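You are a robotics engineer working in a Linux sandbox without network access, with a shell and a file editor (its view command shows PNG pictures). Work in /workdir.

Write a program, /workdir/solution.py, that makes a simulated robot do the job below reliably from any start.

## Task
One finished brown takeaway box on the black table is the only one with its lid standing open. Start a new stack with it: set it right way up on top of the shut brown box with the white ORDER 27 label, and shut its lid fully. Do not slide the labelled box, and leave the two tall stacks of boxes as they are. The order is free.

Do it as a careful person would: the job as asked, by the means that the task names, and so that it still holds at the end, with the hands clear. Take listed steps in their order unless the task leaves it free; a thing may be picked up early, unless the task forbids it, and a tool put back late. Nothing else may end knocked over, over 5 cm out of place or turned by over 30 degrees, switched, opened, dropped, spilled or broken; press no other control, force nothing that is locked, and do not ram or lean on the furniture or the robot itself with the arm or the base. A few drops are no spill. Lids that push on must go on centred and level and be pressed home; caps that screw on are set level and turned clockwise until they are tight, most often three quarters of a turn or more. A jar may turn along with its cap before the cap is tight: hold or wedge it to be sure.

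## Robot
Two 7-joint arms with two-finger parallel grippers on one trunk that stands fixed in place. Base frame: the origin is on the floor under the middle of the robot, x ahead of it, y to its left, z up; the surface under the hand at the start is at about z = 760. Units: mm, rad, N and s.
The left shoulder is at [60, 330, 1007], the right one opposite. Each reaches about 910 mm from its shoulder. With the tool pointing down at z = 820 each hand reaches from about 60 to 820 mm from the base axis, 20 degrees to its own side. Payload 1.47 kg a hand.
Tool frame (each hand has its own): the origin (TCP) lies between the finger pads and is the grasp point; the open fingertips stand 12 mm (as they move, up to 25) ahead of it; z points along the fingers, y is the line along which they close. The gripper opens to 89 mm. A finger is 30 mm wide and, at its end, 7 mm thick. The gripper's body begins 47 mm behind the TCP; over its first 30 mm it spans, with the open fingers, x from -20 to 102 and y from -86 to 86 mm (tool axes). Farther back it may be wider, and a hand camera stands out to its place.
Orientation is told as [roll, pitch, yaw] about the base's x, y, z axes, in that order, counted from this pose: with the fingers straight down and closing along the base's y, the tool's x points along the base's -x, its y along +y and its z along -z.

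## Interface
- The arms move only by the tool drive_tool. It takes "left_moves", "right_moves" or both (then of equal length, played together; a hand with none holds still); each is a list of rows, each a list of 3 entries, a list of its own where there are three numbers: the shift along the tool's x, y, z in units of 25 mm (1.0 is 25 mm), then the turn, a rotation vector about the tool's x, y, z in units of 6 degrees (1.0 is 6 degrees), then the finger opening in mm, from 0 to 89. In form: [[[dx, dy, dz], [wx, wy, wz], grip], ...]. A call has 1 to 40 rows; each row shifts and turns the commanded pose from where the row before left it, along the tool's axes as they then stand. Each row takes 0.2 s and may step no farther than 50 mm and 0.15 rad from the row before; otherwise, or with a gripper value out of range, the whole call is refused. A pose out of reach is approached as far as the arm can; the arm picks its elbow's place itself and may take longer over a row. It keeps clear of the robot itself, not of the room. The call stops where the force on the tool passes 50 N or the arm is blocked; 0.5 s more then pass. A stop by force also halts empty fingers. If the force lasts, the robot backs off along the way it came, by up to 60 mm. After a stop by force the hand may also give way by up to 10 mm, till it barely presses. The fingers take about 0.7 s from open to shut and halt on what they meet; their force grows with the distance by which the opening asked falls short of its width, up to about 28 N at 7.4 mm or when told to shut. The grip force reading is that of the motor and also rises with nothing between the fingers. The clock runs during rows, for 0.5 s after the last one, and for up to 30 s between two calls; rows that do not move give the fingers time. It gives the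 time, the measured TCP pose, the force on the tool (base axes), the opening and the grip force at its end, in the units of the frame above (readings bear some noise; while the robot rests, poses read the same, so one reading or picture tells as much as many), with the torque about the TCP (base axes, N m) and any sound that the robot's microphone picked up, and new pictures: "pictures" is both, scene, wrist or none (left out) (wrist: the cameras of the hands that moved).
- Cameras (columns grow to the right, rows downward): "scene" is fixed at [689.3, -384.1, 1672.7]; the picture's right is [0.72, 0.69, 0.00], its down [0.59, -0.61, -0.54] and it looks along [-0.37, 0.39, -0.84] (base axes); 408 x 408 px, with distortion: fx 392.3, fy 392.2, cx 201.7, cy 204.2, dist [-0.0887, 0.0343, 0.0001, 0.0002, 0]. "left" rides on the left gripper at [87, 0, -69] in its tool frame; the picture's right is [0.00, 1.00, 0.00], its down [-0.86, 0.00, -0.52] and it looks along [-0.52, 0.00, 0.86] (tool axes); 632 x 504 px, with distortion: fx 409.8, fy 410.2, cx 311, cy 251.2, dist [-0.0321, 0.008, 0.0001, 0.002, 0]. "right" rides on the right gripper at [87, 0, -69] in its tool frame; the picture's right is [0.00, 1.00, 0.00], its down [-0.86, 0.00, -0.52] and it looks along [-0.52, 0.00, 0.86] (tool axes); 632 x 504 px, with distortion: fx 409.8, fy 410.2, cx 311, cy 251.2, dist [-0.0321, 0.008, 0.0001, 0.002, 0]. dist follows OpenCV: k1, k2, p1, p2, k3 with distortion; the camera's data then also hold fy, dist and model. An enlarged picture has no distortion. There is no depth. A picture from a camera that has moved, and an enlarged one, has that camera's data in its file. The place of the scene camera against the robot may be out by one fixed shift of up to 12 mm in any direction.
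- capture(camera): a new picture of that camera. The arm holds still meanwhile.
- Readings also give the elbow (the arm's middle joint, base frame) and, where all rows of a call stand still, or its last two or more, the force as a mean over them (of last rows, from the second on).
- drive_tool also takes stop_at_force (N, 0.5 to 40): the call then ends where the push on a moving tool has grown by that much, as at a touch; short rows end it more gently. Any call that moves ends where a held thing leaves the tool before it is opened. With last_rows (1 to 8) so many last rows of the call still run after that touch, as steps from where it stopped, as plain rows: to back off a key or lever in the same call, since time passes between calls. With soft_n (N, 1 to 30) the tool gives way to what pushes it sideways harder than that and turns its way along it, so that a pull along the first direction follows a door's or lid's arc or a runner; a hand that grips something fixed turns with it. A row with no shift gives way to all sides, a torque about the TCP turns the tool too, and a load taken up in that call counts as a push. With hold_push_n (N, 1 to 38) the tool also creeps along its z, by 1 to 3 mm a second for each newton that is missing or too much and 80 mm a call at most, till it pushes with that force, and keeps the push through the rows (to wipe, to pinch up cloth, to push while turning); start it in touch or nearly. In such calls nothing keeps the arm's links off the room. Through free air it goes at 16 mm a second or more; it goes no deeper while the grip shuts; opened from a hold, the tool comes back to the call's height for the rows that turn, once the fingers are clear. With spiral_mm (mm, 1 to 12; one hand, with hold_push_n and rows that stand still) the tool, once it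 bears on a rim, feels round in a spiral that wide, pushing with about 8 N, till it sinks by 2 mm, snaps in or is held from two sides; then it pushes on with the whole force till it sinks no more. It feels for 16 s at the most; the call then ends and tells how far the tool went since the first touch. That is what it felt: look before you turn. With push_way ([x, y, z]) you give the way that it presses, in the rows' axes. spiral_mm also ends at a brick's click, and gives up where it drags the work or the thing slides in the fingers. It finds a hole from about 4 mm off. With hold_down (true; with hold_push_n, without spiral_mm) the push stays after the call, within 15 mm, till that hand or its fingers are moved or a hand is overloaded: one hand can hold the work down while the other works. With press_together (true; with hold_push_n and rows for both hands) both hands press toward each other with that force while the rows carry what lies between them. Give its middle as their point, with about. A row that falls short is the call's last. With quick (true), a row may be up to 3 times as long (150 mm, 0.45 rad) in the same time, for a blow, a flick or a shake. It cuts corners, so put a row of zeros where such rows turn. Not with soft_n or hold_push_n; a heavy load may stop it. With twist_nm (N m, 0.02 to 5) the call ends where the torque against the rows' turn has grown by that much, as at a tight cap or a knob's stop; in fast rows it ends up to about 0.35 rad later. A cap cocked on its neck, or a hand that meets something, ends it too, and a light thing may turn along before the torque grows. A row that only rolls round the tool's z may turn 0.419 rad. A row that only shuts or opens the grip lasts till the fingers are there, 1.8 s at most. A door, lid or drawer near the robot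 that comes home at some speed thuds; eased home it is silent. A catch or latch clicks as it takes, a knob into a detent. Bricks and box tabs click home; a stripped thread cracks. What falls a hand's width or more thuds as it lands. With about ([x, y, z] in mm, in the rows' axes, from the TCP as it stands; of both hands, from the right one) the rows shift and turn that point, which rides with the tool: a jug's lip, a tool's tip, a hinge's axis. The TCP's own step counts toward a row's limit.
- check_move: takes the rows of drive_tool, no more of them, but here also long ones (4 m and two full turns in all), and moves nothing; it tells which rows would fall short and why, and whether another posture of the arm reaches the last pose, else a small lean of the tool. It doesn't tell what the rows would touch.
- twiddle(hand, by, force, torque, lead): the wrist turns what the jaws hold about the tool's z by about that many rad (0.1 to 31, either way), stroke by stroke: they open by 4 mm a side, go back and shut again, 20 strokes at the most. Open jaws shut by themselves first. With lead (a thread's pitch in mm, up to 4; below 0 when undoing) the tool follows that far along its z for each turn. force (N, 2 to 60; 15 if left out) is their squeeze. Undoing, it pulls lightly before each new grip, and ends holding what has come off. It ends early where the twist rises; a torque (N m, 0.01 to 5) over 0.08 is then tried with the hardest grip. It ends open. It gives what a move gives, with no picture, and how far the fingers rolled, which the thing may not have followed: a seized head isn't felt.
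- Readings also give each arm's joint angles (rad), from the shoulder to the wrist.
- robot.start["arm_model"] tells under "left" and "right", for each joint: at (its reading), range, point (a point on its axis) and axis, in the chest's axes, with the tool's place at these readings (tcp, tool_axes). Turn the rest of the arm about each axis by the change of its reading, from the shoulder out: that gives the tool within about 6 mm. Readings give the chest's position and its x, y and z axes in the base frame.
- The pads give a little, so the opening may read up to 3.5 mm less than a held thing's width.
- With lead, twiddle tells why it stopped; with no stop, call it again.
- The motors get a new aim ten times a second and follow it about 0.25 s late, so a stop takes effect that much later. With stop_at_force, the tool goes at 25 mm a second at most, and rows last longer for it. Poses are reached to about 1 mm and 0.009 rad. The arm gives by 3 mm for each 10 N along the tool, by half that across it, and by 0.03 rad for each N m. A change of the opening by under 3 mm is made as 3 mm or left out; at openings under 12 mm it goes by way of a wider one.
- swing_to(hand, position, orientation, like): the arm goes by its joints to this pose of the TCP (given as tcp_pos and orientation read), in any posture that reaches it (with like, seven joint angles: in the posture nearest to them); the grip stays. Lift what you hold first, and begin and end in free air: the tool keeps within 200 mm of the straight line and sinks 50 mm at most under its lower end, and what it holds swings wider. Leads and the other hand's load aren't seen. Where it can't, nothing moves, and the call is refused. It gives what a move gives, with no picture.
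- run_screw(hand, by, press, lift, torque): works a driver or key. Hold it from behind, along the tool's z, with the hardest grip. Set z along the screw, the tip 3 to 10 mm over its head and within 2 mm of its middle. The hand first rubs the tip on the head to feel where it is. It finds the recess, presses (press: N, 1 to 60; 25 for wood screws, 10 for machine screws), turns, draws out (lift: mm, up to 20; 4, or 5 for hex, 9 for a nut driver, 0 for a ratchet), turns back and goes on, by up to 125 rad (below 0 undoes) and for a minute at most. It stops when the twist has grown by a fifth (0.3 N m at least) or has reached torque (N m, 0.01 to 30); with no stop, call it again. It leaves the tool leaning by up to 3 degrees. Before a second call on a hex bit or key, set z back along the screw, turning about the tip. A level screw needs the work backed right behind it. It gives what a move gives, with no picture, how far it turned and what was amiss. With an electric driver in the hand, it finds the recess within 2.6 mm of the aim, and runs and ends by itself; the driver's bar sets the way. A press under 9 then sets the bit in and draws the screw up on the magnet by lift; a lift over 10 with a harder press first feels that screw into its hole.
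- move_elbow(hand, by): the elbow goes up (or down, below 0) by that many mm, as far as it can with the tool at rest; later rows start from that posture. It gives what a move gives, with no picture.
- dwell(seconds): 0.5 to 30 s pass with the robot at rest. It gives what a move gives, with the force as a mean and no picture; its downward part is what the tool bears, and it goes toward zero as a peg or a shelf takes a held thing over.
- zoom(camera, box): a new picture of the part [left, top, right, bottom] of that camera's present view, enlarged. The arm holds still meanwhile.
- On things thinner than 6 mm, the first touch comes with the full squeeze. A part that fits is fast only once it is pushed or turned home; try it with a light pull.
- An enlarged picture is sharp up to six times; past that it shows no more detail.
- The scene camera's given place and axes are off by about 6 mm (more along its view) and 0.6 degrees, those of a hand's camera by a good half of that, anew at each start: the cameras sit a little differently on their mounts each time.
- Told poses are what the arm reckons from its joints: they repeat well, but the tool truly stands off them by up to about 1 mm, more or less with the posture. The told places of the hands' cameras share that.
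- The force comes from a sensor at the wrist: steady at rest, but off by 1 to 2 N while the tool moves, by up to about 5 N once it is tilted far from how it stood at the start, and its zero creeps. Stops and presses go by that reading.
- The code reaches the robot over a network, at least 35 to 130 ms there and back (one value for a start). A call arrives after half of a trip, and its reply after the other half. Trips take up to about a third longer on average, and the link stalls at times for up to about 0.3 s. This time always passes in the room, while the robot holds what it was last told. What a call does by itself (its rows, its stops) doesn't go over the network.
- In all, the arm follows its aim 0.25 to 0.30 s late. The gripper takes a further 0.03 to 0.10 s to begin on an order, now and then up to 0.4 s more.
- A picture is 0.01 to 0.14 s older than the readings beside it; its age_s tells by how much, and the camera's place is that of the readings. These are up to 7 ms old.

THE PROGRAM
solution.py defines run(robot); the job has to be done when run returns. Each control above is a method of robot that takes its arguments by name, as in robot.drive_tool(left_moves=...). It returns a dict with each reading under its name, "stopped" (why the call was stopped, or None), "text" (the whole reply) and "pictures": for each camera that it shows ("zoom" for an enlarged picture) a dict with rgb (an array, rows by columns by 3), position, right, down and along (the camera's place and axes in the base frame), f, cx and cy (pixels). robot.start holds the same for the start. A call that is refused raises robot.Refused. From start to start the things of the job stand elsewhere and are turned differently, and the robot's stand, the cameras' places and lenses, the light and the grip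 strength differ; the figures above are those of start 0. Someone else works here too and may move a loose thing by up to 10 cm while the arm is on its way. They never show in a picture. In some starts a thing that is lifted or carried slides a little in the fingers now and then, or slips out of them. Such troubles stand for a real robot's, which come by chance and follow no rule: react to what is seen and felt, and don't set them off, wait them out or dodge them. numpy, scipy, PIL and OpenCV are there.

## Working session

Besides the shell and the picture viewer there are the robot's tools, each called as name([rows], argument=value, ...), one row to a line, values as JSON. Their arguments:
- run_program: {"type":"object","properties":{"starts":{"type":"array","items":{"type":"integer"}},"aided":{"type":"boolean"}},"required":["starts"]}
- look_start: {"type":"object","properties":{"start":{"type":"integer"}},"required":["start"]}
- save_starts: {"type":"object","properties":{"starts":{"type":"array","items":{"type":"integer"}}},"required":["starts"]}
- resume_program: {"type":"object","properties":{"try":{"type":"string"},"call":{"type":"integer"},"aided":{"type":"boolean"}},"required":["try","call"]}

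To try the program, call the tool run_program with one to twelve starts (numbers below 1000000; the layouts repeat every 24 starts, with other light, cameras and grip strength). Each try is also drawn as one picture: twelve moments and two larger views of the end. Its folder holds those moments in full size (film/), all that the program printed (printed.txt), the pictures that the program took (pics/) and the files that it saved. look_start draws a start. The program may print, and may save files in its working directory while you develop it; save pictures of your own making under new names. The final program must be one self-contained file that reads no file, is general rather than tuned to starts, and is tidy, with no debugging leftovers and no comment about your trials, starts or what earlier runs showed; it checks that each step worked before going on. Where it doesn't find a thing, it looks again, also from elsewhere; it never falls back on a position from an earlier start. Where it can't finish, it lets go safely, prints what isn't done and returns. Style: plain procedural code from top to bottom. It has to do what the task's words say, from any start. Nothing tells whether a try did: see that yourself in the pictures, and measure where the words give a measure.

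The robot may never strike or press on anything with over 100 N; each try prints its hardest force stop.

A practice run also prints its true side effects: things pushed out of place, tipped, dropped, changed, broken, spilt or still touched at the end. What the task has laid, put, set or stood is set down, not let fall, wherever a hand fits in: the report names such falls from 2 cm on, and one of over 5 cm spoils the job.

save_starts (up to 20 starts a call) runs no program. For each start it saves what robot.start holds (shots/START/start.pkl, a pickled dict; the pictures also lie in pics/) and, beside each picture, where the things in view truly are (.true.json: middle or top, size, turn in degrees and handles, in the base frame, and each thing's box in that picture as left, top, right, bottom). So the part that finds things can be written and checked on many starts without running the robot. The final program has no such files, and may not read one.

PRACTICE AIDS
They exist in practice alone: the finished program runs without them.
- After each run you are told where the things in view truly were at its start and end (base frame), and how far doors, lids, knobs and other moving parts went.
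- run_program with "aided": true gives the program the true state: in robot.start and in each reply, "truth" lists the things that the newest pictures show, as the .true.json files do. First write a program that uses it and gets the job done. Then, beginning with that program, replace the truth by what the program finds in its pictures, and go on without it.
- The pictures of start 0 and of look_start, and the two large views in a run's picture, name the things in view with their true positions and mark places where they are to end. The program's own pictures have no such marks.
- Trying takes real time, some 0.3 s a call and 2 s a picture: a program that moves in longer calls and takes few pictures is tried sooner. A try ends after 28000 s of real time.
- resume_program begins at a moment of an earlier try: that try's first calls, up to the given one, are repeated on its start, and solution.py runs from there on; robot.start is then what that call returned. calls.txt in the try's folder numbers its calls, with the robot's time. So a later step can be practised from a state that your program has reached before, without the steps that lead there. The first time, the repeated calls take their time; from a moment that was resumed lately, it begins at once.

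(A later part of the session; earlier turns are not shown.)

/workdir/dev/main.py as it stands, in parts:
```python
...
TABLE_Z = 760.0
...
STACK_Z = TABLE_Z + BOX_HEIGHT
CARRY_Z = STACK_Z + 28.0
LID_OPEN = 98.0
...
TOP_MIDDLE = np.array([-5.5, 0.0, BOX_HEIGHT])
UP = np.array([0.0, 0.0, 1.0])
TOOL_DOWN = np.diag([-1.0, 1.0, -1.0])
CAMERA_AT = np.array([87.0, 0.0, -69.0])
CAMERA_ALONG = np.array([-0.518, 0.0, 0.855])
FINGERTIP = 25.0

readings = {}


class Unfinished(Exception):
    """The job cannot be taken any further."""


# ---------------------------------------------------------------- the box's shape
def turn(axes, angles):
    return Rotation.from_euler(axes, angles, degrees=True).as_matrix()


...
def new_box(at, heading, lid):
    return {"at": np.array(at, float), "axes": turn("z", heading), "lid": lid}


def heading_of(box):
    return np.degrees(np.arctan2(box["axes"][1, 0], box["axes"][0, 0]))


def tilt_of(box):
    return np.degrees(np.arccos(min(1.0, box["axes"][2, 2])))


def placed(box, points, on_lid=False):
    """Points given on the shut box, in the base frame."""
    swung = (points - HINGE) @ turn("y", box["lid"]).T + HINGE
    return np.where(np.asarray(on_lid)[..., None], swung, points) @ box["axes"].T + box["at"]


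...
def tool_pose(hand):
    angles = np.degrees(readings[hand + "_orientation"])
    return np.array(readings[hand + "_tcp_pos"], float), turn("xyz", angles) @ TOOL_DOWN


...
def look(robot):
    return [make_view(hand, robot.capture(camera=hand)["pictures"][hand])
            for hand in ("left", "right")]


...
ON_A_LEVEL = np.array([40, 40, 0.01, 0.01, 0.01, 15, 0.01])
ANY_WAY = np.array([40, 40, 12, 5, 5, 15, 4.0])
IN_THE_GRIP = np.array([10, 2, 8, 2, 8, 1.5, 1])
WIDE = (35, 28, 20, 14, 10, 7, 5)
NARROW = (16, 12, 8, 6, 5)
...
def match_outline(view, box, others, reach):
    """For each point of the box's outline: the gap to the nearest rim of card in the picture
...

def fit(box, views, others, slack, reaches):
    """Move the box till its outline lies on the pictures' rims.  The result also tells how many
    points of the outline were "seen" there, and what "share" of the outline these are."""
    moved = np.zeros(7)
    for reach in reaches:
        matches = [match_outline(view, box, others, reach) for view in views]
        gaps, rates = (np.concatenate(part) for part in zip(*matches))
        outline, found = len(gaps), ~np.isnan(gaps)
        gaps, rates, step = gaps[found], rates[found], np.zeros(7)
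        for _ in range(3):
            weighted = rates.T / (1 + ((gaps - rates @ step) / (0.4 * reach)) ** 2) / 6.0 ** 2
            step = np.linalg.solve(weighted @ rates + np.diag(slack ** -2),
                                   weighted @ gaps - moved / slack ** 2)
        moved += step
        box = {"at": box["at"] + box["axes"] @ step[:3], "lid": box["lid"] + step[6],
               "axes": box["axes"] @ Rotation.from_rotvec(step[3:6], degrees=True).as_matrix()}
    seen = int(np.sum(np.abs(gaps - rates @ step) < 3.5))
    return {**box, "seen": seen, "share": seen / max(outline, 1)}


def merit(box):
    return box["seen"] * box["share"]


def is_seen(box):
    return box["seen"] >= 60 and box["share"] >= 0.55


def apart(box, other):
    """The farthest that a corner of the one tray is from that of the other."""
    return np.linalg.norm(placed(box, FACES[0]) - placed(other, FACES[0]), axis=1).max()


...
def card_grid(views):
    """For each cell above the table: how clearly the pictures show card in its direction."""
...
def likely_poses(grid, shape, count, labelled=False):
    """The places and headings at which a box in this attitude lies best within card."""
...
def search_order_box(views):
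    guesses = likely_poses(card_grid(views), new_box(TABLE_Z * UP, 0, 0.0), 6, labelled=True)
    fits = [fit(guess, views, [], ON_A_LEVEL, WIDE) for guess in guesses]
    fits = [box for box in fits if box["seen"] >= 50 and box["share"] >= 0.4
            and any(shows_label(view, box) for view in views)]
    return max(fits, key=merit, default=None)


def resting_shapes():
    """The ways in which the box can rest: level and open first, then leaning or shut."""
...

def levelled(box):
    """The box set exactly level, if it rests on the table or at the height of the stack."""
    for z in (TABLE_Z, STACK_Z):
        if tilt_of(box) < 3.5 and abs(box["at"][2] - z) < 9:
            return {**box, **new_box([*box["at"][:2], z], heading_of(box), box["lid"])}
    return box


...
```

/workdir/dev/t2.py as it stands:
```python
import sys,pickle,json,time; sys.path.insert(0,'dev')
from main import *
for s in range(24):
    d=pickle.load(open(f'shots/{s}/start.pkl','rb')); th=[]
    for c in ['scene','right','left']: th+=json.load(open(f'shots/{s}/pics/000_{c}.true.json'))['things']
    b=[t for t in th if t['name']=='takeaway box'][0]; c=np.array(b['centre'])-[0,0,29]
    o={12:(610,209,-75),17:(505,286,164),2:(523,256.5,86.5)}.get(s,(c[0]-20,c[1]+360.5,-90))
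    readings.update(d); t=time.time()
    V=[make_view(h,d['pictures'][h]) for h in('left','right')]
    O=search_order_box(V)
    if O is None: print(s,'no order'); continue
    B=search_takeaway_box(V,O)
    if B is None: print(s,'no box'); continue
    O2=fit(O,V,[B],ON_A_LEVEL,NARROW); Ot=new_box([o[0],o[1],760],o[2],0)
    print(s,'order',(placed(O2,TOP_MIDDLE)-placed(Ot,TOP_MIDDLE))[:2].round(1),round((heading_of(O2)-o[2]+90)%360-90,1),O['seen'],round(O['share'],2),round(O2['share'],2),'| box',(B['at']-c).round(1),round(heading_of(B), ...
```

View /workdir/dev/v.png

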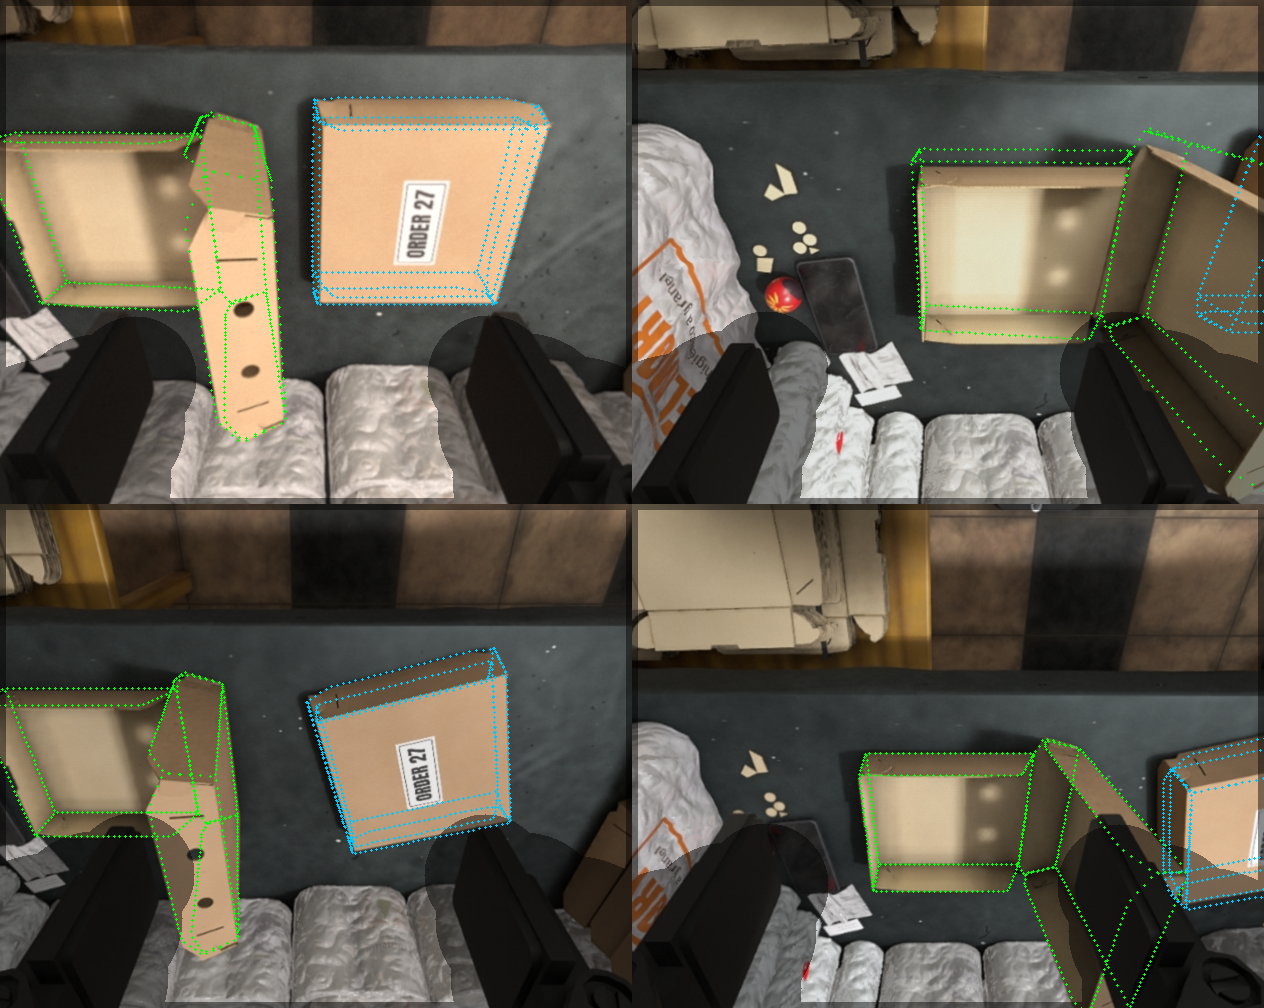

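```bash
cd /workdir; python3 - <<'E'
import re
s=open('dev/main.py').read()
a=s.index('def fit(box, views, others, slack, reaches):'); b=s.index('def merit(box):')
s=s[:a]+'''def fit(box, views, others, slack, reaches):
    """Move the box, and each camera a little, till the outline lies on the pictures' rims.
    The result also tells how many of the outline's points were "seen", and what "share"."""
    slack = np.r_[slack, np.full(3 * len(views), CAMERA_SLACK)]
    moved = np.zeros(len(slack))
    for reach in reaches:
        gaps, rates = [], []
        for view, shift, own in zip(views, moved[7:].reshape(-1, 3), np.eye(len(views))):
            gap, rate = match_outline({**view, "at": view["at"] + shift}, box, others, reach)
            gaps.append(gap)
            rates.append(np.c_[rate, np.kron(own, -rate[:, :3] @ box["axes"].T)])
        gaps, rates = np.concatenate(gaps), np.concatenate(rates)
        outline, found = len(gaps), ~np.isnan(gaps)
        gaps, rates, step = gaps[found], rates[found], np.zeros(len(slack))
        for _ in range(3):
            weighted = rates.T / (1 + ((gaps - rates @ step) / (0.4 * reach)) ** 2) / 6.0 ** 2
            step = np.linalg.solve(weighted @ rates + np.diag(slack ** -2),
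                                   weighted @ gaps - moved / slack ** 2)
        moved += step
        box = {"at": box["at"] + box["axes"] @ step[:3], "lid": box["lid"] + step[6],
               "axes": box["axes"] @ Rotation.from_rotvec(step[3:6], degrees=True).as_matrix()}
    seen = int(np.sum(np.abs(gaps - rates @ step) < 3.5))
    return {**box, "seen": seen, "share": seen / max(outline, 1)}


'''+s[b:]
s=s.replace('''WIDE = (35''','''CAMERA_SLACK = 3.0
WIDE = (35''')
a=s.index('def levelled(box):')
s=s[:a]+'''def refit(box, views, order):
    """The resting box, fitted anew, and exactly level if it lies on the table or the stack."""
    box = fit(box, views, [order], ANY_WAY, NARROW)
    for z in (TABLE_Z, STACK_Z):
        if tilt_of(box) < 3.5 and abs(box["at"][2] - z) < 20:
            level = new_box([*box["at"][:2], z], heading_of(box), box["lid"])
            return fit(level, views, [order], ON_A_LEVEL, NARROW)
    return box


def search_takeaway_box(views, order, expected=None):
    fits = [fit(expected, views, [order], ANY_WAY, WIDE)] if expected else []
    grid = card_grid(views)
    for shapes, count in zip(resting_shapes(), (4, 2)):
        for guess in [pose for shape in shapes for pose in likely_poses(grid, shape, count)]:
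            fits.append(fit(guess, views, [order], ANY_WAY, WIDE))
        best = max((box for box in fits if np.linalg.norm(box["at"] - order["at"]) > 45), key=merit)
        best = refit(best, views, order)
        if is_seen(best) and best["share"] > 0.75:
            break
    return best if is_seen(best) else None
'''
open('dev/main.py','w').write(s)
E
python3 dev/t2.py; python3 - <<'E'
import json
for s in (0,12,17):
    th={}
    for c in ['scene','right','left']:
        for t in json.load(open(f'/workdir/shots/{s}/pics/000_{c}.true.json'))['things']:
            th[(t['name'],tuple(t.get('centre',t.get('top',[0]))))]=t
    print(s,[(t['name'],t.get('centre'),t.get('size')) for t in th.values() if t['name']!='box lid'])
E
```

```text
0 order [ 3.5 -2.9] 0.2 183 0.72 0.99 | box [ 2.9 -3.8  0. ] 90.0 0.0 99.3 347 0.99 t 1.1
1 order [-3.8 -0.3] 0.0 207 0.81 1.0 | box [-5.1 -0.1  0. ] 90.1 0.0 98.7 313 0.98 t 1.0
2 order [ 3.1 -5.2] 181.2 127 0.57 0.96 | box [ 1.9 -3.5  0. ] 89.9 0.0 98.1 267 0.93 t 1.0
3 order [-1.4  2.8] -0.1 210 0.79 1.0 | box [-2.9  2.7  0. ] 90.1 0.0 98.5 301 0.98 t 1.0
4 order [-0.5 -8. ] -0.1 154 0.74 1.0 | box [-1.3 -5.5  0. ] 90.2 0.0 97.8 241 0.99 t 1.1
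5 order [ 2.9 -5.7] 0.4 189 0.74 1.0 | box [ 3.7 -2.7  0. ] 90.5 0.0 97.7 366 0.98 t 1.0
6 order [-0.9 -2.1] -0.1 200 0.78 1.0 | box [-1.3  1.5 -0. ] 90.1 0.0 97.9 377 1.0 t 1.1
7 order [-0.1 -3.7] 0.1 182 0.72 1.0 | box [-0.1 -0.2 -0. ] 90.4 0.0 98.2 251 0.98 t 0.9
8 order [-0.2  2.4] -0.1 205 0.78 1.0 | box [-2.1  4.   0. ] 90.0 0.0 97.8 367 0.99 t 0.7
9 order [-1.8 -0.9] 0.5 174 0.73 0.99 | box [ 0.5 -0.   0. ] 90.3 0.0 98.1 322 0.98 t 0.8
10 order [ 0.5 -1.6] 0.1 190 0.74 1.0 | box [ 0.1 -2.2 -0. ] 89.9 0.0 99.1 312 0.97 t 0.7
11 order [ 0.8 -2. ] -0.1 185 0.74 1.0 | box [-2.1 -1.  -0. ] 89.7 0.0 98.7 288 0.98 t 0.7
12 order [-2.5 -6.6] 0.4 184 1.0 1.0 | box [-3.8 -4.3 -0. ] 90.0 0.0 98.5 291 0.99 t 1.0
13 order [-10.2  -2.4] 0.0 176 0.75 0.96 | box [-3.8 -8.  -0. ] 89.1 0.0 100.3 246 0.87 t 1.0
14 order [-5.2 -4.3] 0.3 180 0.72 0.99 | box [-3.9 -2.1  0. ] 90.2 0.0 97.8 263 0.99 t 1.1
15 order [6.2 2.2] 0.1 166 0.81 1.0 | box [2.8 4.1 0. ] 89.9 0.0 98.6 246 0.98 t 0.9
16 order [ 3.3 -4. ] 0.3 188 0.73 1.0 | box [ 2.4 -2.8 -0. ] 90.1 0.0 98.9 318 0.97 t 1.0
17 order [-6.9  1. ] -0.5 175 0.81 0.99 | box [-5.4 -0.7  0. ] 89.9 0.0 98.3 307 0.98 t 0.7
18 order [ 1.8 -0.4] 0.3 184 0.74 0.99 | box [ 0.3 -3.  -0. ] 89.6 0.0 99.8 280 0.91 t 0.7
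19 order [-0.6 -2.9] -0.1 206 0.85 1.0 | box [-2.  -2.4  0. ] 90.0 0.0 98.5 292 0.99 t 0.8
20 order [0.1 1.3] -0.3 178 0.72 1.0 | box [-2.  -1.6  0. ] 90.2 0.0 99.6 262 0.96 t 0.7
21 order [-2.2 -1.1] 0.3 214 0.83 1.0 | box [-2.8 -0.6  0. ] 90.1 0.0 98.2 360 0.99 t 1.2
22 order [-1.4  1.2] 0.5 172 0.75 0.99 | box [ 1.3  2.9 -0. ] 90.3 0.0 98.1 299 0.99 t 1.2
23 order [ 1.9 -3. ] 0.0 198 0.83 1.0 | box [ 1.2 -0.2  0. ] 90.1 0.0 97.7 287 0.99 t 1.0
0 [('takeaway box', [470.0, -131.0, 789.0], [234.0, 219.0, 58.0])]
12 [('takeaway box', [620.0, -230.0, 789.0], [234.0, 219.0, 58.0]), ('order box', [610.0, 209.0, 789.0], [234.0, 219.0, 58.0])]
17 [('takeaway box', [570.0, -81.0, 789.0], [234.0, 219.0, 58.0]), ('order box', [505.0, 286.0, 789.0], [234.0, 219.0, 58.0])]
```

```bash
cd /workdir; python3 - <<'E'
s=open('dev/main.py').read()
a=s.index('def search_takeaway_box(')
s=s[:a]+'''def search_takeaway_box(views, order, expected):
    """The box that is to be moved: open on the table at first, later near where it was left."""
    fits = [fit(expected, views, [order], ANY_WAY, WIDE)] if expected else []
    grid, best = card_grid(views), None
    for shapes, count in zip(resting_shapes(), (4, 2) if expected else (4,)):
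        guesses = [pose for shape in shapes for pose in likely_poses(grid, shape, count)]
        fits += [fit(guess, views, [order], ANY_WAY, WIDE) for guess in guesses
                 if not expected or distance(guess, expected) < 300]
        fits = [box for box in fits if distance(box, order) > 45]
        if fits:
            best = refit(max(fits, key=merit), views, order)
            if is_seen(best) and best["share"] > 0.75:
                break
    return best if best and is_seen(best) else None


def track_order_box(views, order, box):
    """The labelled box anew: by what shows of it under the other box, or else by its label."""
    again = fit(order, views, [box], ON_A_LEVEL, NARROW)
    if again["seen"] >= 30 and again["share"] >= 0.65:
        return again
    again = search_order_box(views)
    return again and fit(again, views, [box], ON_A_LEVEL, NARROW)


# ---------------------------------------------------------------- moving the hands

def drive(robot, hand, poses, opening, pace=40.0, **options):
    """Move the hand through the poses by pace mm a row, and tell whether it arrived."""
    at, axes = tool_pose(hand)
    rows, stations = [], []
    for goal, goal_axes in poses:
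        shift = goal - at
        spin = Rotation.from_matrix(axes.T @ goal_axes).as_rotvec(degrees=True)
        count = 1 + int(max(np.linalg.norm(shift), 5.5 * np.linalg.norm(spin)) / pace)
        for _ in range(count):
            rows.append([(axes.T @ shift / count / 25).tolist(), (spin / count / 6).tolist(), opening])
            at = at + shift / count
            axes = axes @ Rotation.from_rotvec(spin / count, degrees=True).as_matrix()
            stations.append(at)
    for first in range(0, len(rows), 40):
        readings.update(robot.drive_tool(**{hand + "_moves": rows[first:first + 40]}, **options))
        short = np.linalg.norm(tool_pose(hand)[0] - stations[first:first + 40][-1])
        if readings["stopped"] or short > 6:
            return False
    return True


def set_fingers(robot, hand, opening):
    readings.update(robot.drive_tool(**{hand + "_moves": [[[0, 0, 0], [0, 0, 0], opening]] * 2}))


def take_posts(robot, left, right, right_opening=89):
    """Move both hands, beginning with the one that makes room for the other."""
    moves = [("left", left, 89), ("right", right, right_opening)]
    if left[0][1] < tool_pose("left")[0][1]:
        moves.reverse()
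    for hand, pose, opening in moves:
        drive(robot, hand, [pose], opening)


def aimed(target, offset, yaw):
    """The tool pose that puts the camera at this offset from the target, looking at it."""
    axes = turn("z", yaw) @ TOOL_DOWN
    sight = -np.array(offset) / np.linalg.norm(offset)
    lean = np.cross(axes @ CAMERA_ALONG, sight)
    angle = np.arccos(sight @ axes @ CAMERA_ALONG)
    axes = Rotation.from_rotvec(lean / np.linalg.norm(lean) * angle).as_matrix() @ axes
    return np.add(target, offset) - axes @ CAMERA_AT, axes


def left_post(box):
    return aimed(box["at"] + [0, 40, 60], (-280, 110, 420), 30)


def right_post(box):
    return aimed(box["at"] + [0, 30, 60], (-150, -390, 320), -90)


# ---------------------------------------------------------------- finding both boxes

def survey(robot, order=None, box=None):
    """Both boxes, as seen from where the hands are or, failing that, from other places."""
    for lookout in [None] + LOOKOUTS:
        if lookout:
            target, offset = np.array(lookout, float)
            mirror = np.array([1, -1, 1])
            take_posts(robot, aimed(target, offset, 15), aimed(target * mirror, offset * mirror, -15))
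        views = look(robot)
        order = order or search_order_box(views)
        found = order and search_takeaway_box(views, order, box)
        again = found and track_order_box(views, order, found)
        if again:
            return again, found
    raise Unfinished("I could not find " + ("both boxes" if order else "the labelled box"))


def stacked_pose(order, z=STACK_Z):
    """Square on the labelled box, a little toward the front since the open lid weighs at the back."""
    box = new_box([*placed(order, TOP_MIDDLE)[:2], z], 50 + (heading_of(order) - 50) % 90, LID_OPEN)
    return {**box, "at": placed(box, np.array([-2.0, 0.0, 0.0]))}


def is_stacked(box, order):
    return tilt_of(box) < 3.5 and distance(box, stacked_pose(order)) < 18


# ---------------------------------------------------------------- carrying the box

def grip_pose(box, back=0.0):
    """The right hand's pose astride the tray's side wall, or drawn back from there."""
    axes = box["axes"] @ turn("zy", (180, -30)) @ TOOL_DOWN
    return placed(box, GRIP_AT) - back * axes[:, 2], axes


def is_holding():
    return 0.7 < readings["right_width"] < 8


def withdraw(robot):
    """Open the right hand and draw it back along its fingers."""
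    set_fingers(robot, "right", 50)
    at, axes = tool_pose("right")
    drive(robot, "right", [(at - 70 * axes[:, 2], axes)], 50, 15)
    drive(robot, "right", [(at - 300 * axes[:, 2], axes)], 60)


def take_hold(robot, box, order):
    """Close in on the wall in stages, checking that the box stays put, and pinch it.
    Gives the held box, or None."""
    if box["lid"] < 80:
        raise Unfinished("the lid has fallen over the wall by which I carry the box")
    take_posts(robot, left_post(box), grip_pose(box, 300), 60)
    for back, pace, options in ((120, 30, {}), (60, 15, {}), (0, 5, {"stop_at_force": 3})):
        before, box = box, refit(box, look(robot), order)
        if not is_seen(box) or apart(box, before) > 25:
            return None
        if not drive(robot, "right", [grip_pose(box, back)], 60, pace, **options):
            return None
    before, box = box, refit(box, look(robot), order)
    if not is_seen(box) or apart(box, before) > 15:
        return None
    set_fingers(robot, "right", 0)
    return before if is_holding() else None


def carry(robot, box, goal, pace=10.0, **options):
    """Bring the held box toward the goal.  Gives where the hand has taken it."""
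    at, axes = tool_pose("right")
    swing = goal["axes"] @ box["axes"].T
    if is_holding():
        pose = goal["at"] + swing @ (at - box["at"]), swing @ axes
        drive(robot, "right", [pose], 0, pace, **options)
    new_at, new_axes = tool_pose("right")
    swing = new_axes @ axes.T
    return {**box, "at": new_at + swing @ (box["at"] - at), "axes": swing @ box["axes"]}


def raised(box, by):
    return {**box, "at": box["at"] + by * UP}


def level_in_the_air(box):
    return new_box([*box["at"][:2], CARRY_Z], heading_of(box), box["lid"])


def set_on_stack(robot, box, order):
    """Carry the held box over the labelled one and lower it till it is felt to rest there.
    Gives the box and whether it does."""
    box = carry(robot, box, raised(box, 30))
    box = carry(robot, box, level_in_the_air(box))
    if is_holding():
        box = fit(box, look(robot), [order], IN_THE_GRIP, WIDE)
        drive(robot, "left", [left_post(order)], 89)
    for _ in range(8):
        if not is_holding():
            break
        views = look(robot)
        box = fit(box, views, [order], IN_THE_GRIP, WIDE)
        order = track_order_box(views, order, box)
        if not order:
            break
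        if apart(box, level_in_the_air(box)) > 10:
            box = carry(robot, box, level_in_the_air(box))
        elif apart(box, stacked_pose(order, CARRY_Z)) > 12:
            box = carry(robot, box, stacked_pose(order, CARRY_Z))
        else:
            box = carry(robot, box, stacked_pose(order, STACK_Z + 16), 5)
            box = carry(robot, box, stacked_pose(order, STACK_Z - 14), 3, stop_at_force=3)
            if is_holding() and readings["stopped"] and box["at"][2] < STACK_Z + 10:
                return box, True
            box = carry(robot, box, level_in_the_air(box))
    return box, False


def put_back(robot, box, origin):
    box = carry(robot, box, {**origin, "at": np.r_[origin["at"][:2], box["at"][2]]})
    return carry(robot, box, raised(origin, -10), 4, stop_at_force=3)


def move_box(robot, box, order):
    """One go at setting the box on the labelled one.  Gives where it was left."""
    held = take_hold(robot, box, order)
    if not held:
        withdraw(robot)
        return box
    held, rests = set_on_stack(robot, held, order)
    if not rests and is_holding():
        held = put_back(robot, held, box)
    withdraw(robot)
    take_posts(robot, left_post(held), right_post(held))
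    return held


# ---------------------------------------------------------------- shutting the lid

def push_pose(box, lid, behind=0.0, above=0.0):
    """The left hand's pose with its shut fingertips on the outside of the lid at this angle."""
    point = placed({**box, "lid": lid}, PUSH_AT, True)
    return point + box["axes"] @ [12 + behind, 0, FINGERTIP + above], box["axes"] @ TOOL_DOWN


def shut_lid(robot, box, order):
    """Push the lid over from behind and press it home.  Tells whether it was felt to be home."""
    start = box["lid"]
    clear = push_pose(box, LID_OPEN, 30, 115)
    home = False
    if drive(robot, "left", [clear], 0):
        now = refit(box, look(robot), order)
        if is_seen(now) and apart(now, box) < 15:
            sweep = [push_pose(box, lid) for lid in np.arange(start, 19, -6)]
            if (drive(robot, "left", [push_pose(box, start, 30, 10)], 0, 25)
                    and drive(robot, "left", sweep + [push_pose(box, 0, 0, 20)], 0, 12)):
                drive(robot, "left", [push_pose(box, 0, 0, -8)], 0, 3, stop_at_force=3)
                gap = tool_pose("left")[0][2] - push_pose(box, 0)[0][2]
                home = bool(readings["stopped"]) and gap < 4
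    at, axes = tool_pose("left")
    drive(robot, "left", [(np.r_[at[:2], clear[0][2]], axes), left_post(box)], 0)
    set_fingers(robot, "left", 89)
    return home


# ---------------------------------------------------------------- the job

def do_job(robot):
    order, box = survey(robot)
    pressed = False
    for _ in range(ATTEMPTS):
        if not is_stacked(box, order):
            expected = move_box(robot, box, order)
        else:
            pressed = shut_lid(robot, box, order)
            expected = {**box, "lid": 0.0} if pressed else box
        order, box = survey(robot, order, expected)
        if pressed and is_stacked(box, order) and box["lid"] < 6:
            return
    raise Unfinished("its lid is not shut" if is_stacked(box, order) else "it is not on the stack")


def run(robot):
    readings.update(robot.start)
    try:
        do_job(robot)
        print("Done: the box stands on the labelled box with its lid shut.")
    except (Unfinished, robot.Refused) as reason:
        if is_holding():
            at, axes = tool_pose("right")
            drive(robot, "right", [(at - 150 * UP, axes)], 0, 4, stop_at_force=3)
            withdraw(robot)
        print("Not done: the box is not stacked and shut;", reason)
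'''
s=s.replace('''def apart(box, other):''','''def distance(box, other):
    return np.linalg.norm(box["at"] - other["at"])


def apart(box, other):''')
s=s.replace('''FINGERTIP = 25.0
''','''FINGERTIP = 25.0

GRIP_AT = np.array([52.0, 106.0, 40.0])
PUSH_AT = np.array([-88.0, 0.0, 65.0])
ATTEMPTS = 10
# Where the left camera looks and how far off it stands; the right one does the mirror image.
LOOKOUTS = [((520, 170, TABLE_Z), (-260, 20, 540)), ((600, 60, TABLE_Z), (-150, 170, 560)),
            ((480, 330, TABLE_Z), (-220, -120, 540))]
''')
open('dev/main.py','w').write(s)
E
cat > dev/wrap.py <<'E'


# ======================================================== development logging
import pickle as _pk, time as _tm, inspect as _ins
_LOG = []; _T = {}; _OUT = open('log.txt', 'w')
def _p(*a): print(*a, file=_OUT, flush=True)
def _upd(r):
    for t in r.get('truth') or []:
        if t['name'] == 'takeaway box' and t['centre'][1] < 600: _T['box'] = t
        if t['name'] == 'order box': _T['order'] = (np.array(t['centre'][:2]), t['yaw'])
        if t['name'] == 'box lid':
            if t['now'] == 0 and t['pivot'][2] < 763 and t['centre'][1] < 560 and t['centre'][0] > 300:
                p = np.array(t['pivot'][:2]); u = p - t['handles'][0][:2]; u /= np.linalg.norm(u)
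                _T['order'] = (p - 117 * u, np.degrees(np.arctan2(u[1], u[0])))
            elif t['centre'][1] < 600 and t['centre'][0] > 300 and t['centre'][2] > 760: _T['lid'] = t
def _tb():
    if 'box' not in _T: return ''
    b = _T['box']
    return ' || T %s %s tilt %s lid %s ord %s' % (b['centre'], b['yaw'], b['tilt'], _T.get('lid', {}).get('now'), np.round(_T['order'][0]) if 'order' in _T else None)
def _fb(b):
    if not isinstance(b, dict): return str(b)
    return '%s h%.1f t%.1f l%.1f n%s s%.2f' % (np.round(placed(b, np.array([0, 0, 29.])), 1), heading_of(b), tilt_of(b), b['lid'], b.get('seen'), b.get('share', 0))
class _Robot:
    def __init__(s, r): s.r = r; s.start = r.start; s.Refused = r.Refused; s.n = 0; _upd(r.start)
    def capture(s, **k):
        s.n += 1; r = s.r.capture(**k); _upd(r)
        _LOG.append((s.n, k['camera'], r['pictures'][k['camera']], {a: b for a, b in readings.items() if a not in ('pictures', 'truth')}, dict(_T)))
        return r
    def drive_tool(s, **k):
        s.n += 1; r = s.r.drive_tool(**k); _upd(r); h = 'left' if 'left_moves' in k else 'right'
        ex = [l[:140] for l in r['text'].split('\n') if l.split(':')[0] not in r and 'joints allow' not in l and 'stops so far' not in l and 'changed by' not in l]
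        who = [f.function for f in _ins.stack()[1:5] if f.function not in ('drive', 'do_job', 'run', '_run')]
        _p(' #%d %s %s t%.0f %s w%s F%s el%s %s %s' % (s.n, h[0], '<'.join(who[:2]), r['t'], np.round(r[h + '_tcp_pos']), r[h + '_width'], r[h + '_ft_force'], np.round(r[h + '_elbow']), r['stopped'] or '', ex or ''))
        return r
    def __getattr__(s, a): return getattr(s.r, a)
def _logged(name, only=None):
    f = globals()[name]
    def g(*a, **k):
        t = _tm.process_time(); r = f(*a, **k); who = _ins.stack()[1].function
        if only is None or who in only:
            _p('%s<%s: %s (%.1fs)%s' % (name, who, _fb(r), _tm.process_time() - t, _tb()))
        return r
    globals()[name] = g
for _n in ('search_order_box', 'search_takeaway_box', 'track_order_box'): _logged(_n)
_logged('refit', ('take_hold', 'shut_lid')); _logged('fit', ('set_on_stack', 'held_box'))
_run = run
def run(robot):
    try: _run(_Robot(robot))
    finally: _pk.dump(_LOG, open('log.pkl', 'wb'))
E
cat dev/main.py dev/wrap.py > solution.py; python3 -c "import solution"; rm -f log.txt
python3 - <<'E'
import pickle,numpy as np
for s in range(0,24,3):
    d=pickle.load(open(f'/workdir/shots/{s}/start.pkl','rb')); print(s,d['left_tcp_pos'],d['right_tcp_pos'],d['chest position'])
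E
```

```text
0 [314.7, 61.5, 1235.9] [335.6, -201.8, 1229.3] [-0.0, 0.2, 1007.1]
3 [363.0, 146.5, 1225.5] [358.9, -155.9, 1207.6] [-0.0, -0.0, 1007.2]
6 [370.2, 127.1, 1241.5] [329.9, -210.4, 1234.6] [-0.1, -0.1, 1007.0]
9 [375.4, 111.0, 1169.2] [338.8, -195.0, 1168.5] [0.1, -0.1, 1007.0]
12 [385.6, 66.6, 1210.3] [305.4, -245.8, 1176.5] [0.0, 0.0, 1006.8]
15 [383.8, 78.1, 1149.5] [351.1, -301.6, 1133.1] [0.1, -0.1, 1006.9]
18 [318.7, 35.6, 1162.7] [299.8, -252.0, 1236.0] [0.2, 0.1, 1007.0]
21 [384.7, 72.6, 1207.2] [330.0, -210.7, 1218.4] [-0.1, 0.0, 1007.1]
```

run_program(starts=[0,12,2], aided=true)

```text
start 0: the program ran to its end; ended at 153 s after 98 calls; force stops 0; side effects: none; picture: runs/009_start0/film.png
truly, at the start (base frame, mm): takeaway box middle [470.0, -131.0, 789.0], turned 90.0 degrees; box lid middle [470.0, 50.0, 874.0], turned to 98.0 degrees (shut 0.0, open 98.0)
truly, at the end (base frame, mm): takeaway box middle [451.0, 235.0, 853.0], turned 90.0 degrees; box lid middle [453.0, 415.0, 939.0], turned to 98.0 degrees (shut 0.0, open 98.0)
truly, parts that move: box lid turns from 0 (shut) to 98 (open) degrees: 98 at the start, 98 to 98 on the way, 98 at the end; tray right corner tab turns from 90 (shut) to 0 (open) degrees: -0.1 at the start, -0.1 to -0.1 on the way, -0.1 at the end; tray right corner tab turns from 90 (shut) to 0 (open) degrees: -0 at the start, -0 to -0 on the way, -0 at the end; tray right corner tab turns from 90 (shut) to 0 (open) degrees: -0 at the start, -0 to -0 on the way, -0 at the end; tray right corner tab turns from 90 (shut) to 0 (open) degrees: 0.3 at the start, 0.3 to 0.3 on the way, 0.3 at the end; tray right corner tab turns from 90 (shut) to 0 (open) degrees: -0 at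 the start, -0 to -0 on the way, -0 at the end; tray right corner tab turns from 90 (shut) to 0 (open) degrees: 0.3 at the start, 0.3 to 0.3 on the way, 0.3 at the end; tray right corner tab turns from 90 (shut) to 0 (open) degrees: 0.3 at the start, 0.3 to 0.3 on the way, 0.3 at the end
Not done: the box is not stacked and shut; its lid is not shut

start 12: the program ran to its end; ended at 142 s after 123 calls; force stops 2, the hardest at 50 N; side effects: none; picture: runs/009_start12/film.png
truly, at the start (base frame, mm): takeaway box middle [620.0, -230.0, 789.0], turned 90.0 degrees; order box middle [610.0, 209.0, 789.0], turned -75.0 degrees; box lid middle [620.0, -50.0, 874.0], turned to 98.0 degrees (shut 0.0, open 98.0)
truly, at the end (base frame, mm): takeaway box middle [607.0, 215.0, 853.0], turned 106.0 degrees; box lid middle [609.0, 211.0, 872.0], turned to -0.0 degrees (shut 0.0, open 98.0); kitchen roll pack middle [947.0, 153.0, 1060.0], turned -91.0 degrees; box lid middle [609.0, 213.0, 808.0], turned to -0.0 degrees (shut 0.0, open 98.0); purple toilet roll pack middle [981.0, -66.0, 1045.0], turned -89.0 degrees; kitchen roll pack middle [949.0, 142.0, 860.0], turned -91.0 degrees
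truly, parts that move: box lid turns from 0 (shut) to 98 (open) degrees: 98 at the start, 98 to 98 on the way, 98 at the end; tray right corner tab turns from 90 (shut) to 0 (open) degrees: -0.1 at the start, -0.1 to -0.1 on the way, -0.1 at the end; tray right corner tab turns from 90 (shut) to 0 (open) degrees: -0 at the start, -0 to -0 on the way, -0 at the end; tray right corner tab turns from 90 (shut) to 0 (open) degrees: -0 at the start, -0 to -0 on the way, -0 at the end; tray right corner tab turns from 90 (shut) to 0 (open) degrees: 0.3 at the start, 0.3 to 0.3 on the way, 0.3 at the end; tray right corner tab turns from 90 (shut) to 0 (open) degrees: -0 at the start, -0 to -0 on the way, -0 at the end; tray right corner tab turns from 90 (shut) to 0 (open) degrees: 0.3 at the start, 0.3 to 0.3 on the way, 0.3 at the end; tray right corner tab turns from 90 (shut) to 0 (open) degrees: 0.3 at the start, 0.3 to 0.3 on the way, 0.3 at the end
Done: the box stands on the labelled box with its lid shut.

start 2: the program ran to its end; ended at 164 s after 139 calls; force stops 1, the hardest at 50 N; side effects: none; picture: runs/009_start2/film.png
truly, at the start (base frame, mm): takeaway box middle [520.0, -81.0, 789.0], turned 90.0 degrees; box lid middle [520.0, 100.0, 874.0], turned to 98.0 degrees (shut 0.0, open 98.0); box lid middle [523.0, 253.0, 808.0], turned to -0.0 degrees (shut 0.0, open 98.0); cardboard scrap middle [431.0, -360.0, 761.0], turned -90.0 degrees; cardboard disc middle [490.0, -346.0, 761.0], turned -90.0 degrees; cardboard disc middle [506.0, -336.0, 761.0], turned -90.0 degrees; sleeve of 6 oz foam cups middle [709.0, -378.0, 975.0], turned -90.0 degrees; cardboard scrap middle [522.0, -332.0, 761.0], turned -90.0 degrees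; cardboard disc middle [518.0, -350.0, 761.0], turned -90.0 degrees
truly, at the end (base frame, mm): takeaway box middle [525.0, 240.0, 853.0], turned 87.0 degrees; order box middle [523.0, 256.0, 789.0], turned 87.0 degrees; box lid middle [524.0, 236.0, 872.0], turned to -0.0 degrees (shut 0.0, open 98.0)
truly, parts that move: box lid turns from 0 (shut) to 98 (open) degrees: 98 at the start, 98 to 98 on the way, 98 at the end; box lid turns from 0 (shut) to 98 (open) degrees: -0 at the start, -0 to -0 on the way, -0 at the end; box lid turns from 0 (shut) to 98 (open) degrees: 98 at the start, -0 to 98 on the way, -0 at the end; tray right corner tab turns from 90 (shut) to 0 (open) degrees: -0.1 at the start, -0.1 to -0.1 on the way, -0.1 at the end; tray right corner tab turns from 90 (shut) to 0 (open) degrees: -0 at the start, -0 to -0 on the way, -0 at the end; tray right corner tab turns from 90 (shut) to 0 (open) degrees: -0 at the start, -0 to -0 on the way, -0 at the end; tray right corner tab turns from 90 (shut) to 0 (open) degrees: 0.3 at the start, 0.3 to 0.3 on the way, 0.3 at the end; tray right corner tab turns from 90 (shut) to 0 (open) degrees: -0 at the start, -0 to -0 on the way, -0 at the end
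Done: the box stands on the labelled box with its lid shut.
```

```bash
cd /workdir; cut -c1-260 runs/009_start0/log.txt | head -60
```

```text
search_order_box<survey: [453.4 226.7 789. ] h-89.7 t0.0 l0.0 n183 s0.72 (0.4s) || T [470.0, -131.0, 789.0] 90.0 tilt 0 lid 98.0 ord None
search_takeaway_box<survey: [ 473.  -134.8  789. ] h90.0 t0.0 l99.3 n346 s0.99 (0.5s) || T [470.0, -131.0, 789.0] 90.0 tilt 0 lid 98.0 ord None
track_order_box<survey: [453.5 226.6 789. ] h-89.8 t0.0 l0.0 n183 s0.99 (0.0s) || T [470.0, -131.0, 789.0] 90.0 tilt 0 lid 98.0 ord None
 #3 r take_posts<take_hold t5 [ 368. -233. 1060.] w60.1 F[0.0, 0.5, 0.0] el[ -42. -474. 1247.]  
 #4 l take_posts<take_hold t6 [ 280.   10. 1172.] w88.9 F[-0.2, 0.2, 0.0] el[ -27.  396. 1284.]  
refit<take_hold: [ 472.4 -134.1  789. ] h90.1 t0.0 l98.7 n285 s0.98 (0.1s) || T [470.0, -131.0, 789.0] 90.0 tilt 0 lid 98.0 ord None
 #7 r take_hold<move_box t9 [ 366. -143.  903.] w60.1 F[-0.1, -0.2, -0.1] el[  31. -439. 1283.]  
refit<take_hold: [ 472.1 -132.2  789. ] h90.3 t0.0 l98.3 n178 s0.99 (0.0s) || T [470.0, -131.0, 789.0] 90.0 tilt 0 lid 98.0 ord None
 #10 r take_hold<move_box t11 [ 366. -110.  851.] w60.1 F[0.0, 0.0, 0.2] el[  84. -400. 1295.]  
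refit<take_hold: [ 472.3 -133.   789. ] h90.4 t0.0 l98.6 n162 s0.99 (0.0s) || T [470.0, -131.0, 789.0] 90.0 tilt 0 lid 98.0 ord None
 #13 r take_hold<move_box t14 [366. -82. 801.] w60.1 F[-0.1, -0.1, 0.1] el[ 102. -288. 1299.]  
refit<take_hold: [ 472.6 -133.6  789. ] h90.4 t0.0 l98.7 n160 s0.99 (0.1s) || T [470.0, -131.0, 789.0] 90.0 tilt 0 lid 98.0 ord [450. 230.]
 #16 r set_fingers<take_hold t16 [366. -82. 801.] w2.1 F[-0.6, -0.6, 0.8] el[ 102. -287. 1299.]  
 #17 r carry<set_on_stack t18 [365. -82. 830.] w2.1 F[0.1, -0.4, -0.7] el[ 110. -363. 1299.]  
 #18 r carry<set_on_stack t20 [365. -83. 893.] w2.1 F[0.2, -0.1, -0.8] el[  72. -413. 1293.]  
fit<set_on_stack: [ 472.5 -132.3  884.6] h91.2 t0.2 l98.5 n112 s0.99 (0.0s) || T [472.0, -130.0, 881.0] 91.0 tilt 0 lid 98.0 ord [450. 230.]
 #21 l set_on_stack<move_box t24 [ 261.  370. 1172.] w88.9 F[-0.3, -0.1, 0.2] el[-119.  478. 1193.]  
fit<set_on_stack: [ 472.9 -130.9  884.9] h91.0 t0.2 l98.5 n84 s1.00 (0.0s) || T [472.0, -130.0, 881.0] 91.0 tilt 0 lid 98.0 ord [450. 230.]
track_order_box<set_on_stack: [455.  227.5 789. ] h-89.4 t0.0 l0.0 n135 s0.97 (0.0s) || T [472.0, -130.0, 881.0] 91.0 tilt 0 lid 98.0 ord [450. 230.]
 #24 r carry<set_on_stack t32 [350. 279. 887.] w2.1 F[0.1, 0.0, -0.7] el[  87. -128. 1224.]  
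fit<set_on_stack: [457.2 228.8 879.7] h90.9 t0.3 l98.4 n91 s0.97 (0.0s) || T [456.0, 231.0, 875.0] 90.0 tilt 0 lid 98.0 ord [450. 230.]
track_order_box<set_on_stack: [452.5 228.8 789. ] h-89.5 t0.0 l0.0 n56 s0.93 (0.0s) || T [456.0, 231.0, 875.0] 90.0 tilt 0 lid 98.0 ord [450. 230.]
 #27 r carry<set_on_stack t34 [345. 283. 876.] w2.1 F[-0.1, 0.1, -0.9] el[  86. -124. 1220.]  
 #28 r carry<set_on_stack t36 [346. 284. 865.] w2.1 F[0.2, 0.1, 0.2] el[  89. -121. 1217.] stopped in row 6 (right hand): the force on the tool changed by as much as was asked; the commanded pose now lies on the row's line, as far along as the tool got 
 #29 r set_fingers<withdraw t38 [345. 284. 865.] w50.4 F[-0.1, 0.0, 0.0] el[  89. -121. 1217.]  
 #30 r withdraw<move_box t40 [345. 249. 925.] w50.4 F[0.1, 0.3, -0.2] el[  82. -165. 1254.]  
 #31 r withdraw<move_box t42 [ 344.  134. 1126.] w60.3 F[0.0, -0.3, 0.0] el[  99. -333. 1302.]  
 #32 l take_posts<move_box t44 [ 259.  378. 1240.] w88.9 F[0.0, -0.1, 0.1] el[ -89.  474. 1221.]  
 #33 r take_posts<move_box t46 [ 342.  -77. 1118.] w88.9 F[0.1, -0.1, 0.8] el[  72. -619. 1077.]  
search_takeaway_box<survey: [453.8 233.1 853. ] h90.1 t0.0 l97.8 n204 s0.65 (2.2s) || T [451.0, 235.0, 853.0] 90.0 tilt 0 lid 98.0 ord [450. 230.]
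track_order_box<survey: [452.  224.1 789. ] h-89.9 t0.0 l0.0 n135 s0.96 (0.0s) || T [451.0, 235.0, 853.0] 90.0 tilt 0 lid 98.0 ord [450. 230.]
 #36 l shut_lid t52 [ 453.  483. 1158.] w0.0 F[-0.1, 0.0, 0.0] el[  59.  366. 1303.]  
refit<shut_lid: [450.8 234.5 853. ] h89.4 t0.0 l97.9 n88 s0.46 (0.0s) || T [451.0, 235.0, 853.0] 90.0 tilt 0 lid 98.0 ord [450. 230.]
 #39 l shut_lid t56 [ 261.  377. 1236.] w0.0 F[0.2, 0.0, 0.1] el[ -89.  474. 1221.]  
 #40 l set_fingers<shut_lid t58 [ 261.  377. 1236.] w88.9 F[0.2, 0.0, 0.1] el[ -88.  474. 1221.]  
search_takeaway_box<survey: [453.9 233.  853. ] h90.1 t0.0 l98.0 n205 s0.65 (2.1s) || T [451.0, 235.0, 853.0] 90.0 tilt 0 lid 98.0 ord [450. 230.]
track_order_box<survey: [452.3 224.2 789. ] h-89.9 t0.0 l0.0 n135 s0.96 (0.0s) || T [451.0, 235.0, 853.0] 90.0 tilt 0 lid 98.0 ord [450. 230.]
 #43 l shut_lid t63 [ 454.  484. 1159.] w0.0 F[0.3, -0.2, 0.0] el[  61.  365. 1303.]  
refit<shut_lid: [450.9 234.7 853. ] h89.4 t0.0 l97.9 n88 s0.46 (0.0s) || T [451.0, 235.0, 853.0] 90.0 tilt 0 lid 98.0 ord [450. 230.]
 #46 l shut_lid t67 [ 261.  378. 1235.] w0.0 F[0.1, 0.0, 0.2] el[ -90.  475. 1220.]  
 #47 l set_fingers<shut_lid t69 [ 261.  378. 1235.] w88.9 F[0.1, 0.1, 0.1] el[ -90.  475. 1220.]  
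search_takeaway_box<survey: [453.9 232.9 853. ] h90.1 t0.0 l98.0 n206 s0.65 (2.1s) || T [451.0, 235.0, 853.0] 90.0 tilt 0 lid 98.0 ord [450. 230.]
track_order_box<survey: [452.3 223.9 789. ] h-89.9 t0.0 l0.0 n135 s0.96 (0.0s) || T [451.0, 235.0, 853.0] 90.0 tilt 0 lid 98.0 ord [450. 230.]
 #50 l shut_lid t76 [ 454.  483. 1158.] w0.0 F[0.0, 0.0, 0.1] el[  59.  366. 1303.]  
refit<shut_lid: [450.9 234.3 853. ] h89.3 t0.0 l97.9 n89 s0.47 (0.0s) || T [451.0, 235.0, 853.0] 90.0 tilt 0 lid 98.0 ord [450. 230.]
 #53 l shut_lid t80 [ 261.  378. 1237.] w0.0 F[0.0, 0.0, 0.1] el[ -89.  474. 1220.]  
 #54 l set_fingers<shut_lid t82 [ 262.  378. 1236.] w88.9 F[0.1, 0.0, 0.0] el[ -88.  475. 1221.]  
search_takeaway_box<survey: [453.7 233.  853. ] h90.1 t0.0 l98.0 n219 s0.69 (2.2s) || T [451.0, 235.0, 853.0] 90.0 tilt 0 lid 98.0 ord [450. 230.]
track_order_box<survey: [452.1 224.2 789. ] h-89.9 t0.0 l0.0 n135 s0.96 (0.0s) || T [451.0, 235.0, 853.0] 90.0 tilt 0 lid 98.0 ord [450. 230.]
 #57 l shut_lid t88 [ 453.  484. 1160.] w0.0 F[0.0, -0.2, -0.2] el[  59.  366. 1303.]  
refit<shut_lid: [450.9 234.4 853. ] h89.3 t0.0 l98.1 n89 s0.47 (0.0s) || T [451.0, 235.0, 853.0] 90.0 tilt 0 lid 98.0 ord [450. 230.]
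 #60 l shut_lid t91 [ 261.  377. 1235.] w0.0 F[0.4, -0.1, 0.1] el[ -90.  475. 1219.]  
 #61 l set_fingers<shut_lid t93 [ 261.  377. 1235.] w88.9 F[0.3, -0.1, 0.1] el[ -89.  475. 1220.]  
search_takeaway_box<survey: [453.8 233.  853. ] h90.1 t0.0 l97.9 n203 s0.64 (2.3s) || T [451.0, 235.0, 853.0] 90.0 tilt 0 lid 98.0 ord [450. 230.]
track_order_box<survey: [452.2 224.2 789. ] h-89.9 t0.0 l0.0 n135 s0.96 (0.0s) || T [451.0, 235.0, 853.0] 90.0 tilt 0 lid 98.0 ord [450. 230.]
 #64 l shut_lid t99 [ 454.  484. 1158.] w0.0 F[0.1, -0.5, -0.2] el[  61.  364. 1303.]  
refit<shut_lid: [450.8 234.5 853. ] h89.3 t0.0 l97.9 n89 s0.47 (0.0s) || T [451.0, 235.0, 853.0] 90.0 tilt 0 lid 98.0 ord [450. 230.]
 #67 l shut_lid t102 [ 260.  378. 1236.] w0.0 F[0.7, -0.2, -0.2] el[ -92.  472. 1220.]  
 #68 l set_fingers<shut_lid t104 [ 260.  378. 1236.] w88.9 F[0.1, -0.1, 0.0] el[ -92.  472. 1220.]  
search_takeaway_box<survey: [454.  233.1 853. ] h90.1 t0.0 l98.0 n221 s0.70 (2.1s) || T [451.0, 235.0, 853.0] 90.0 tilt 0 lid 98.0 ord [450. 230.]
```

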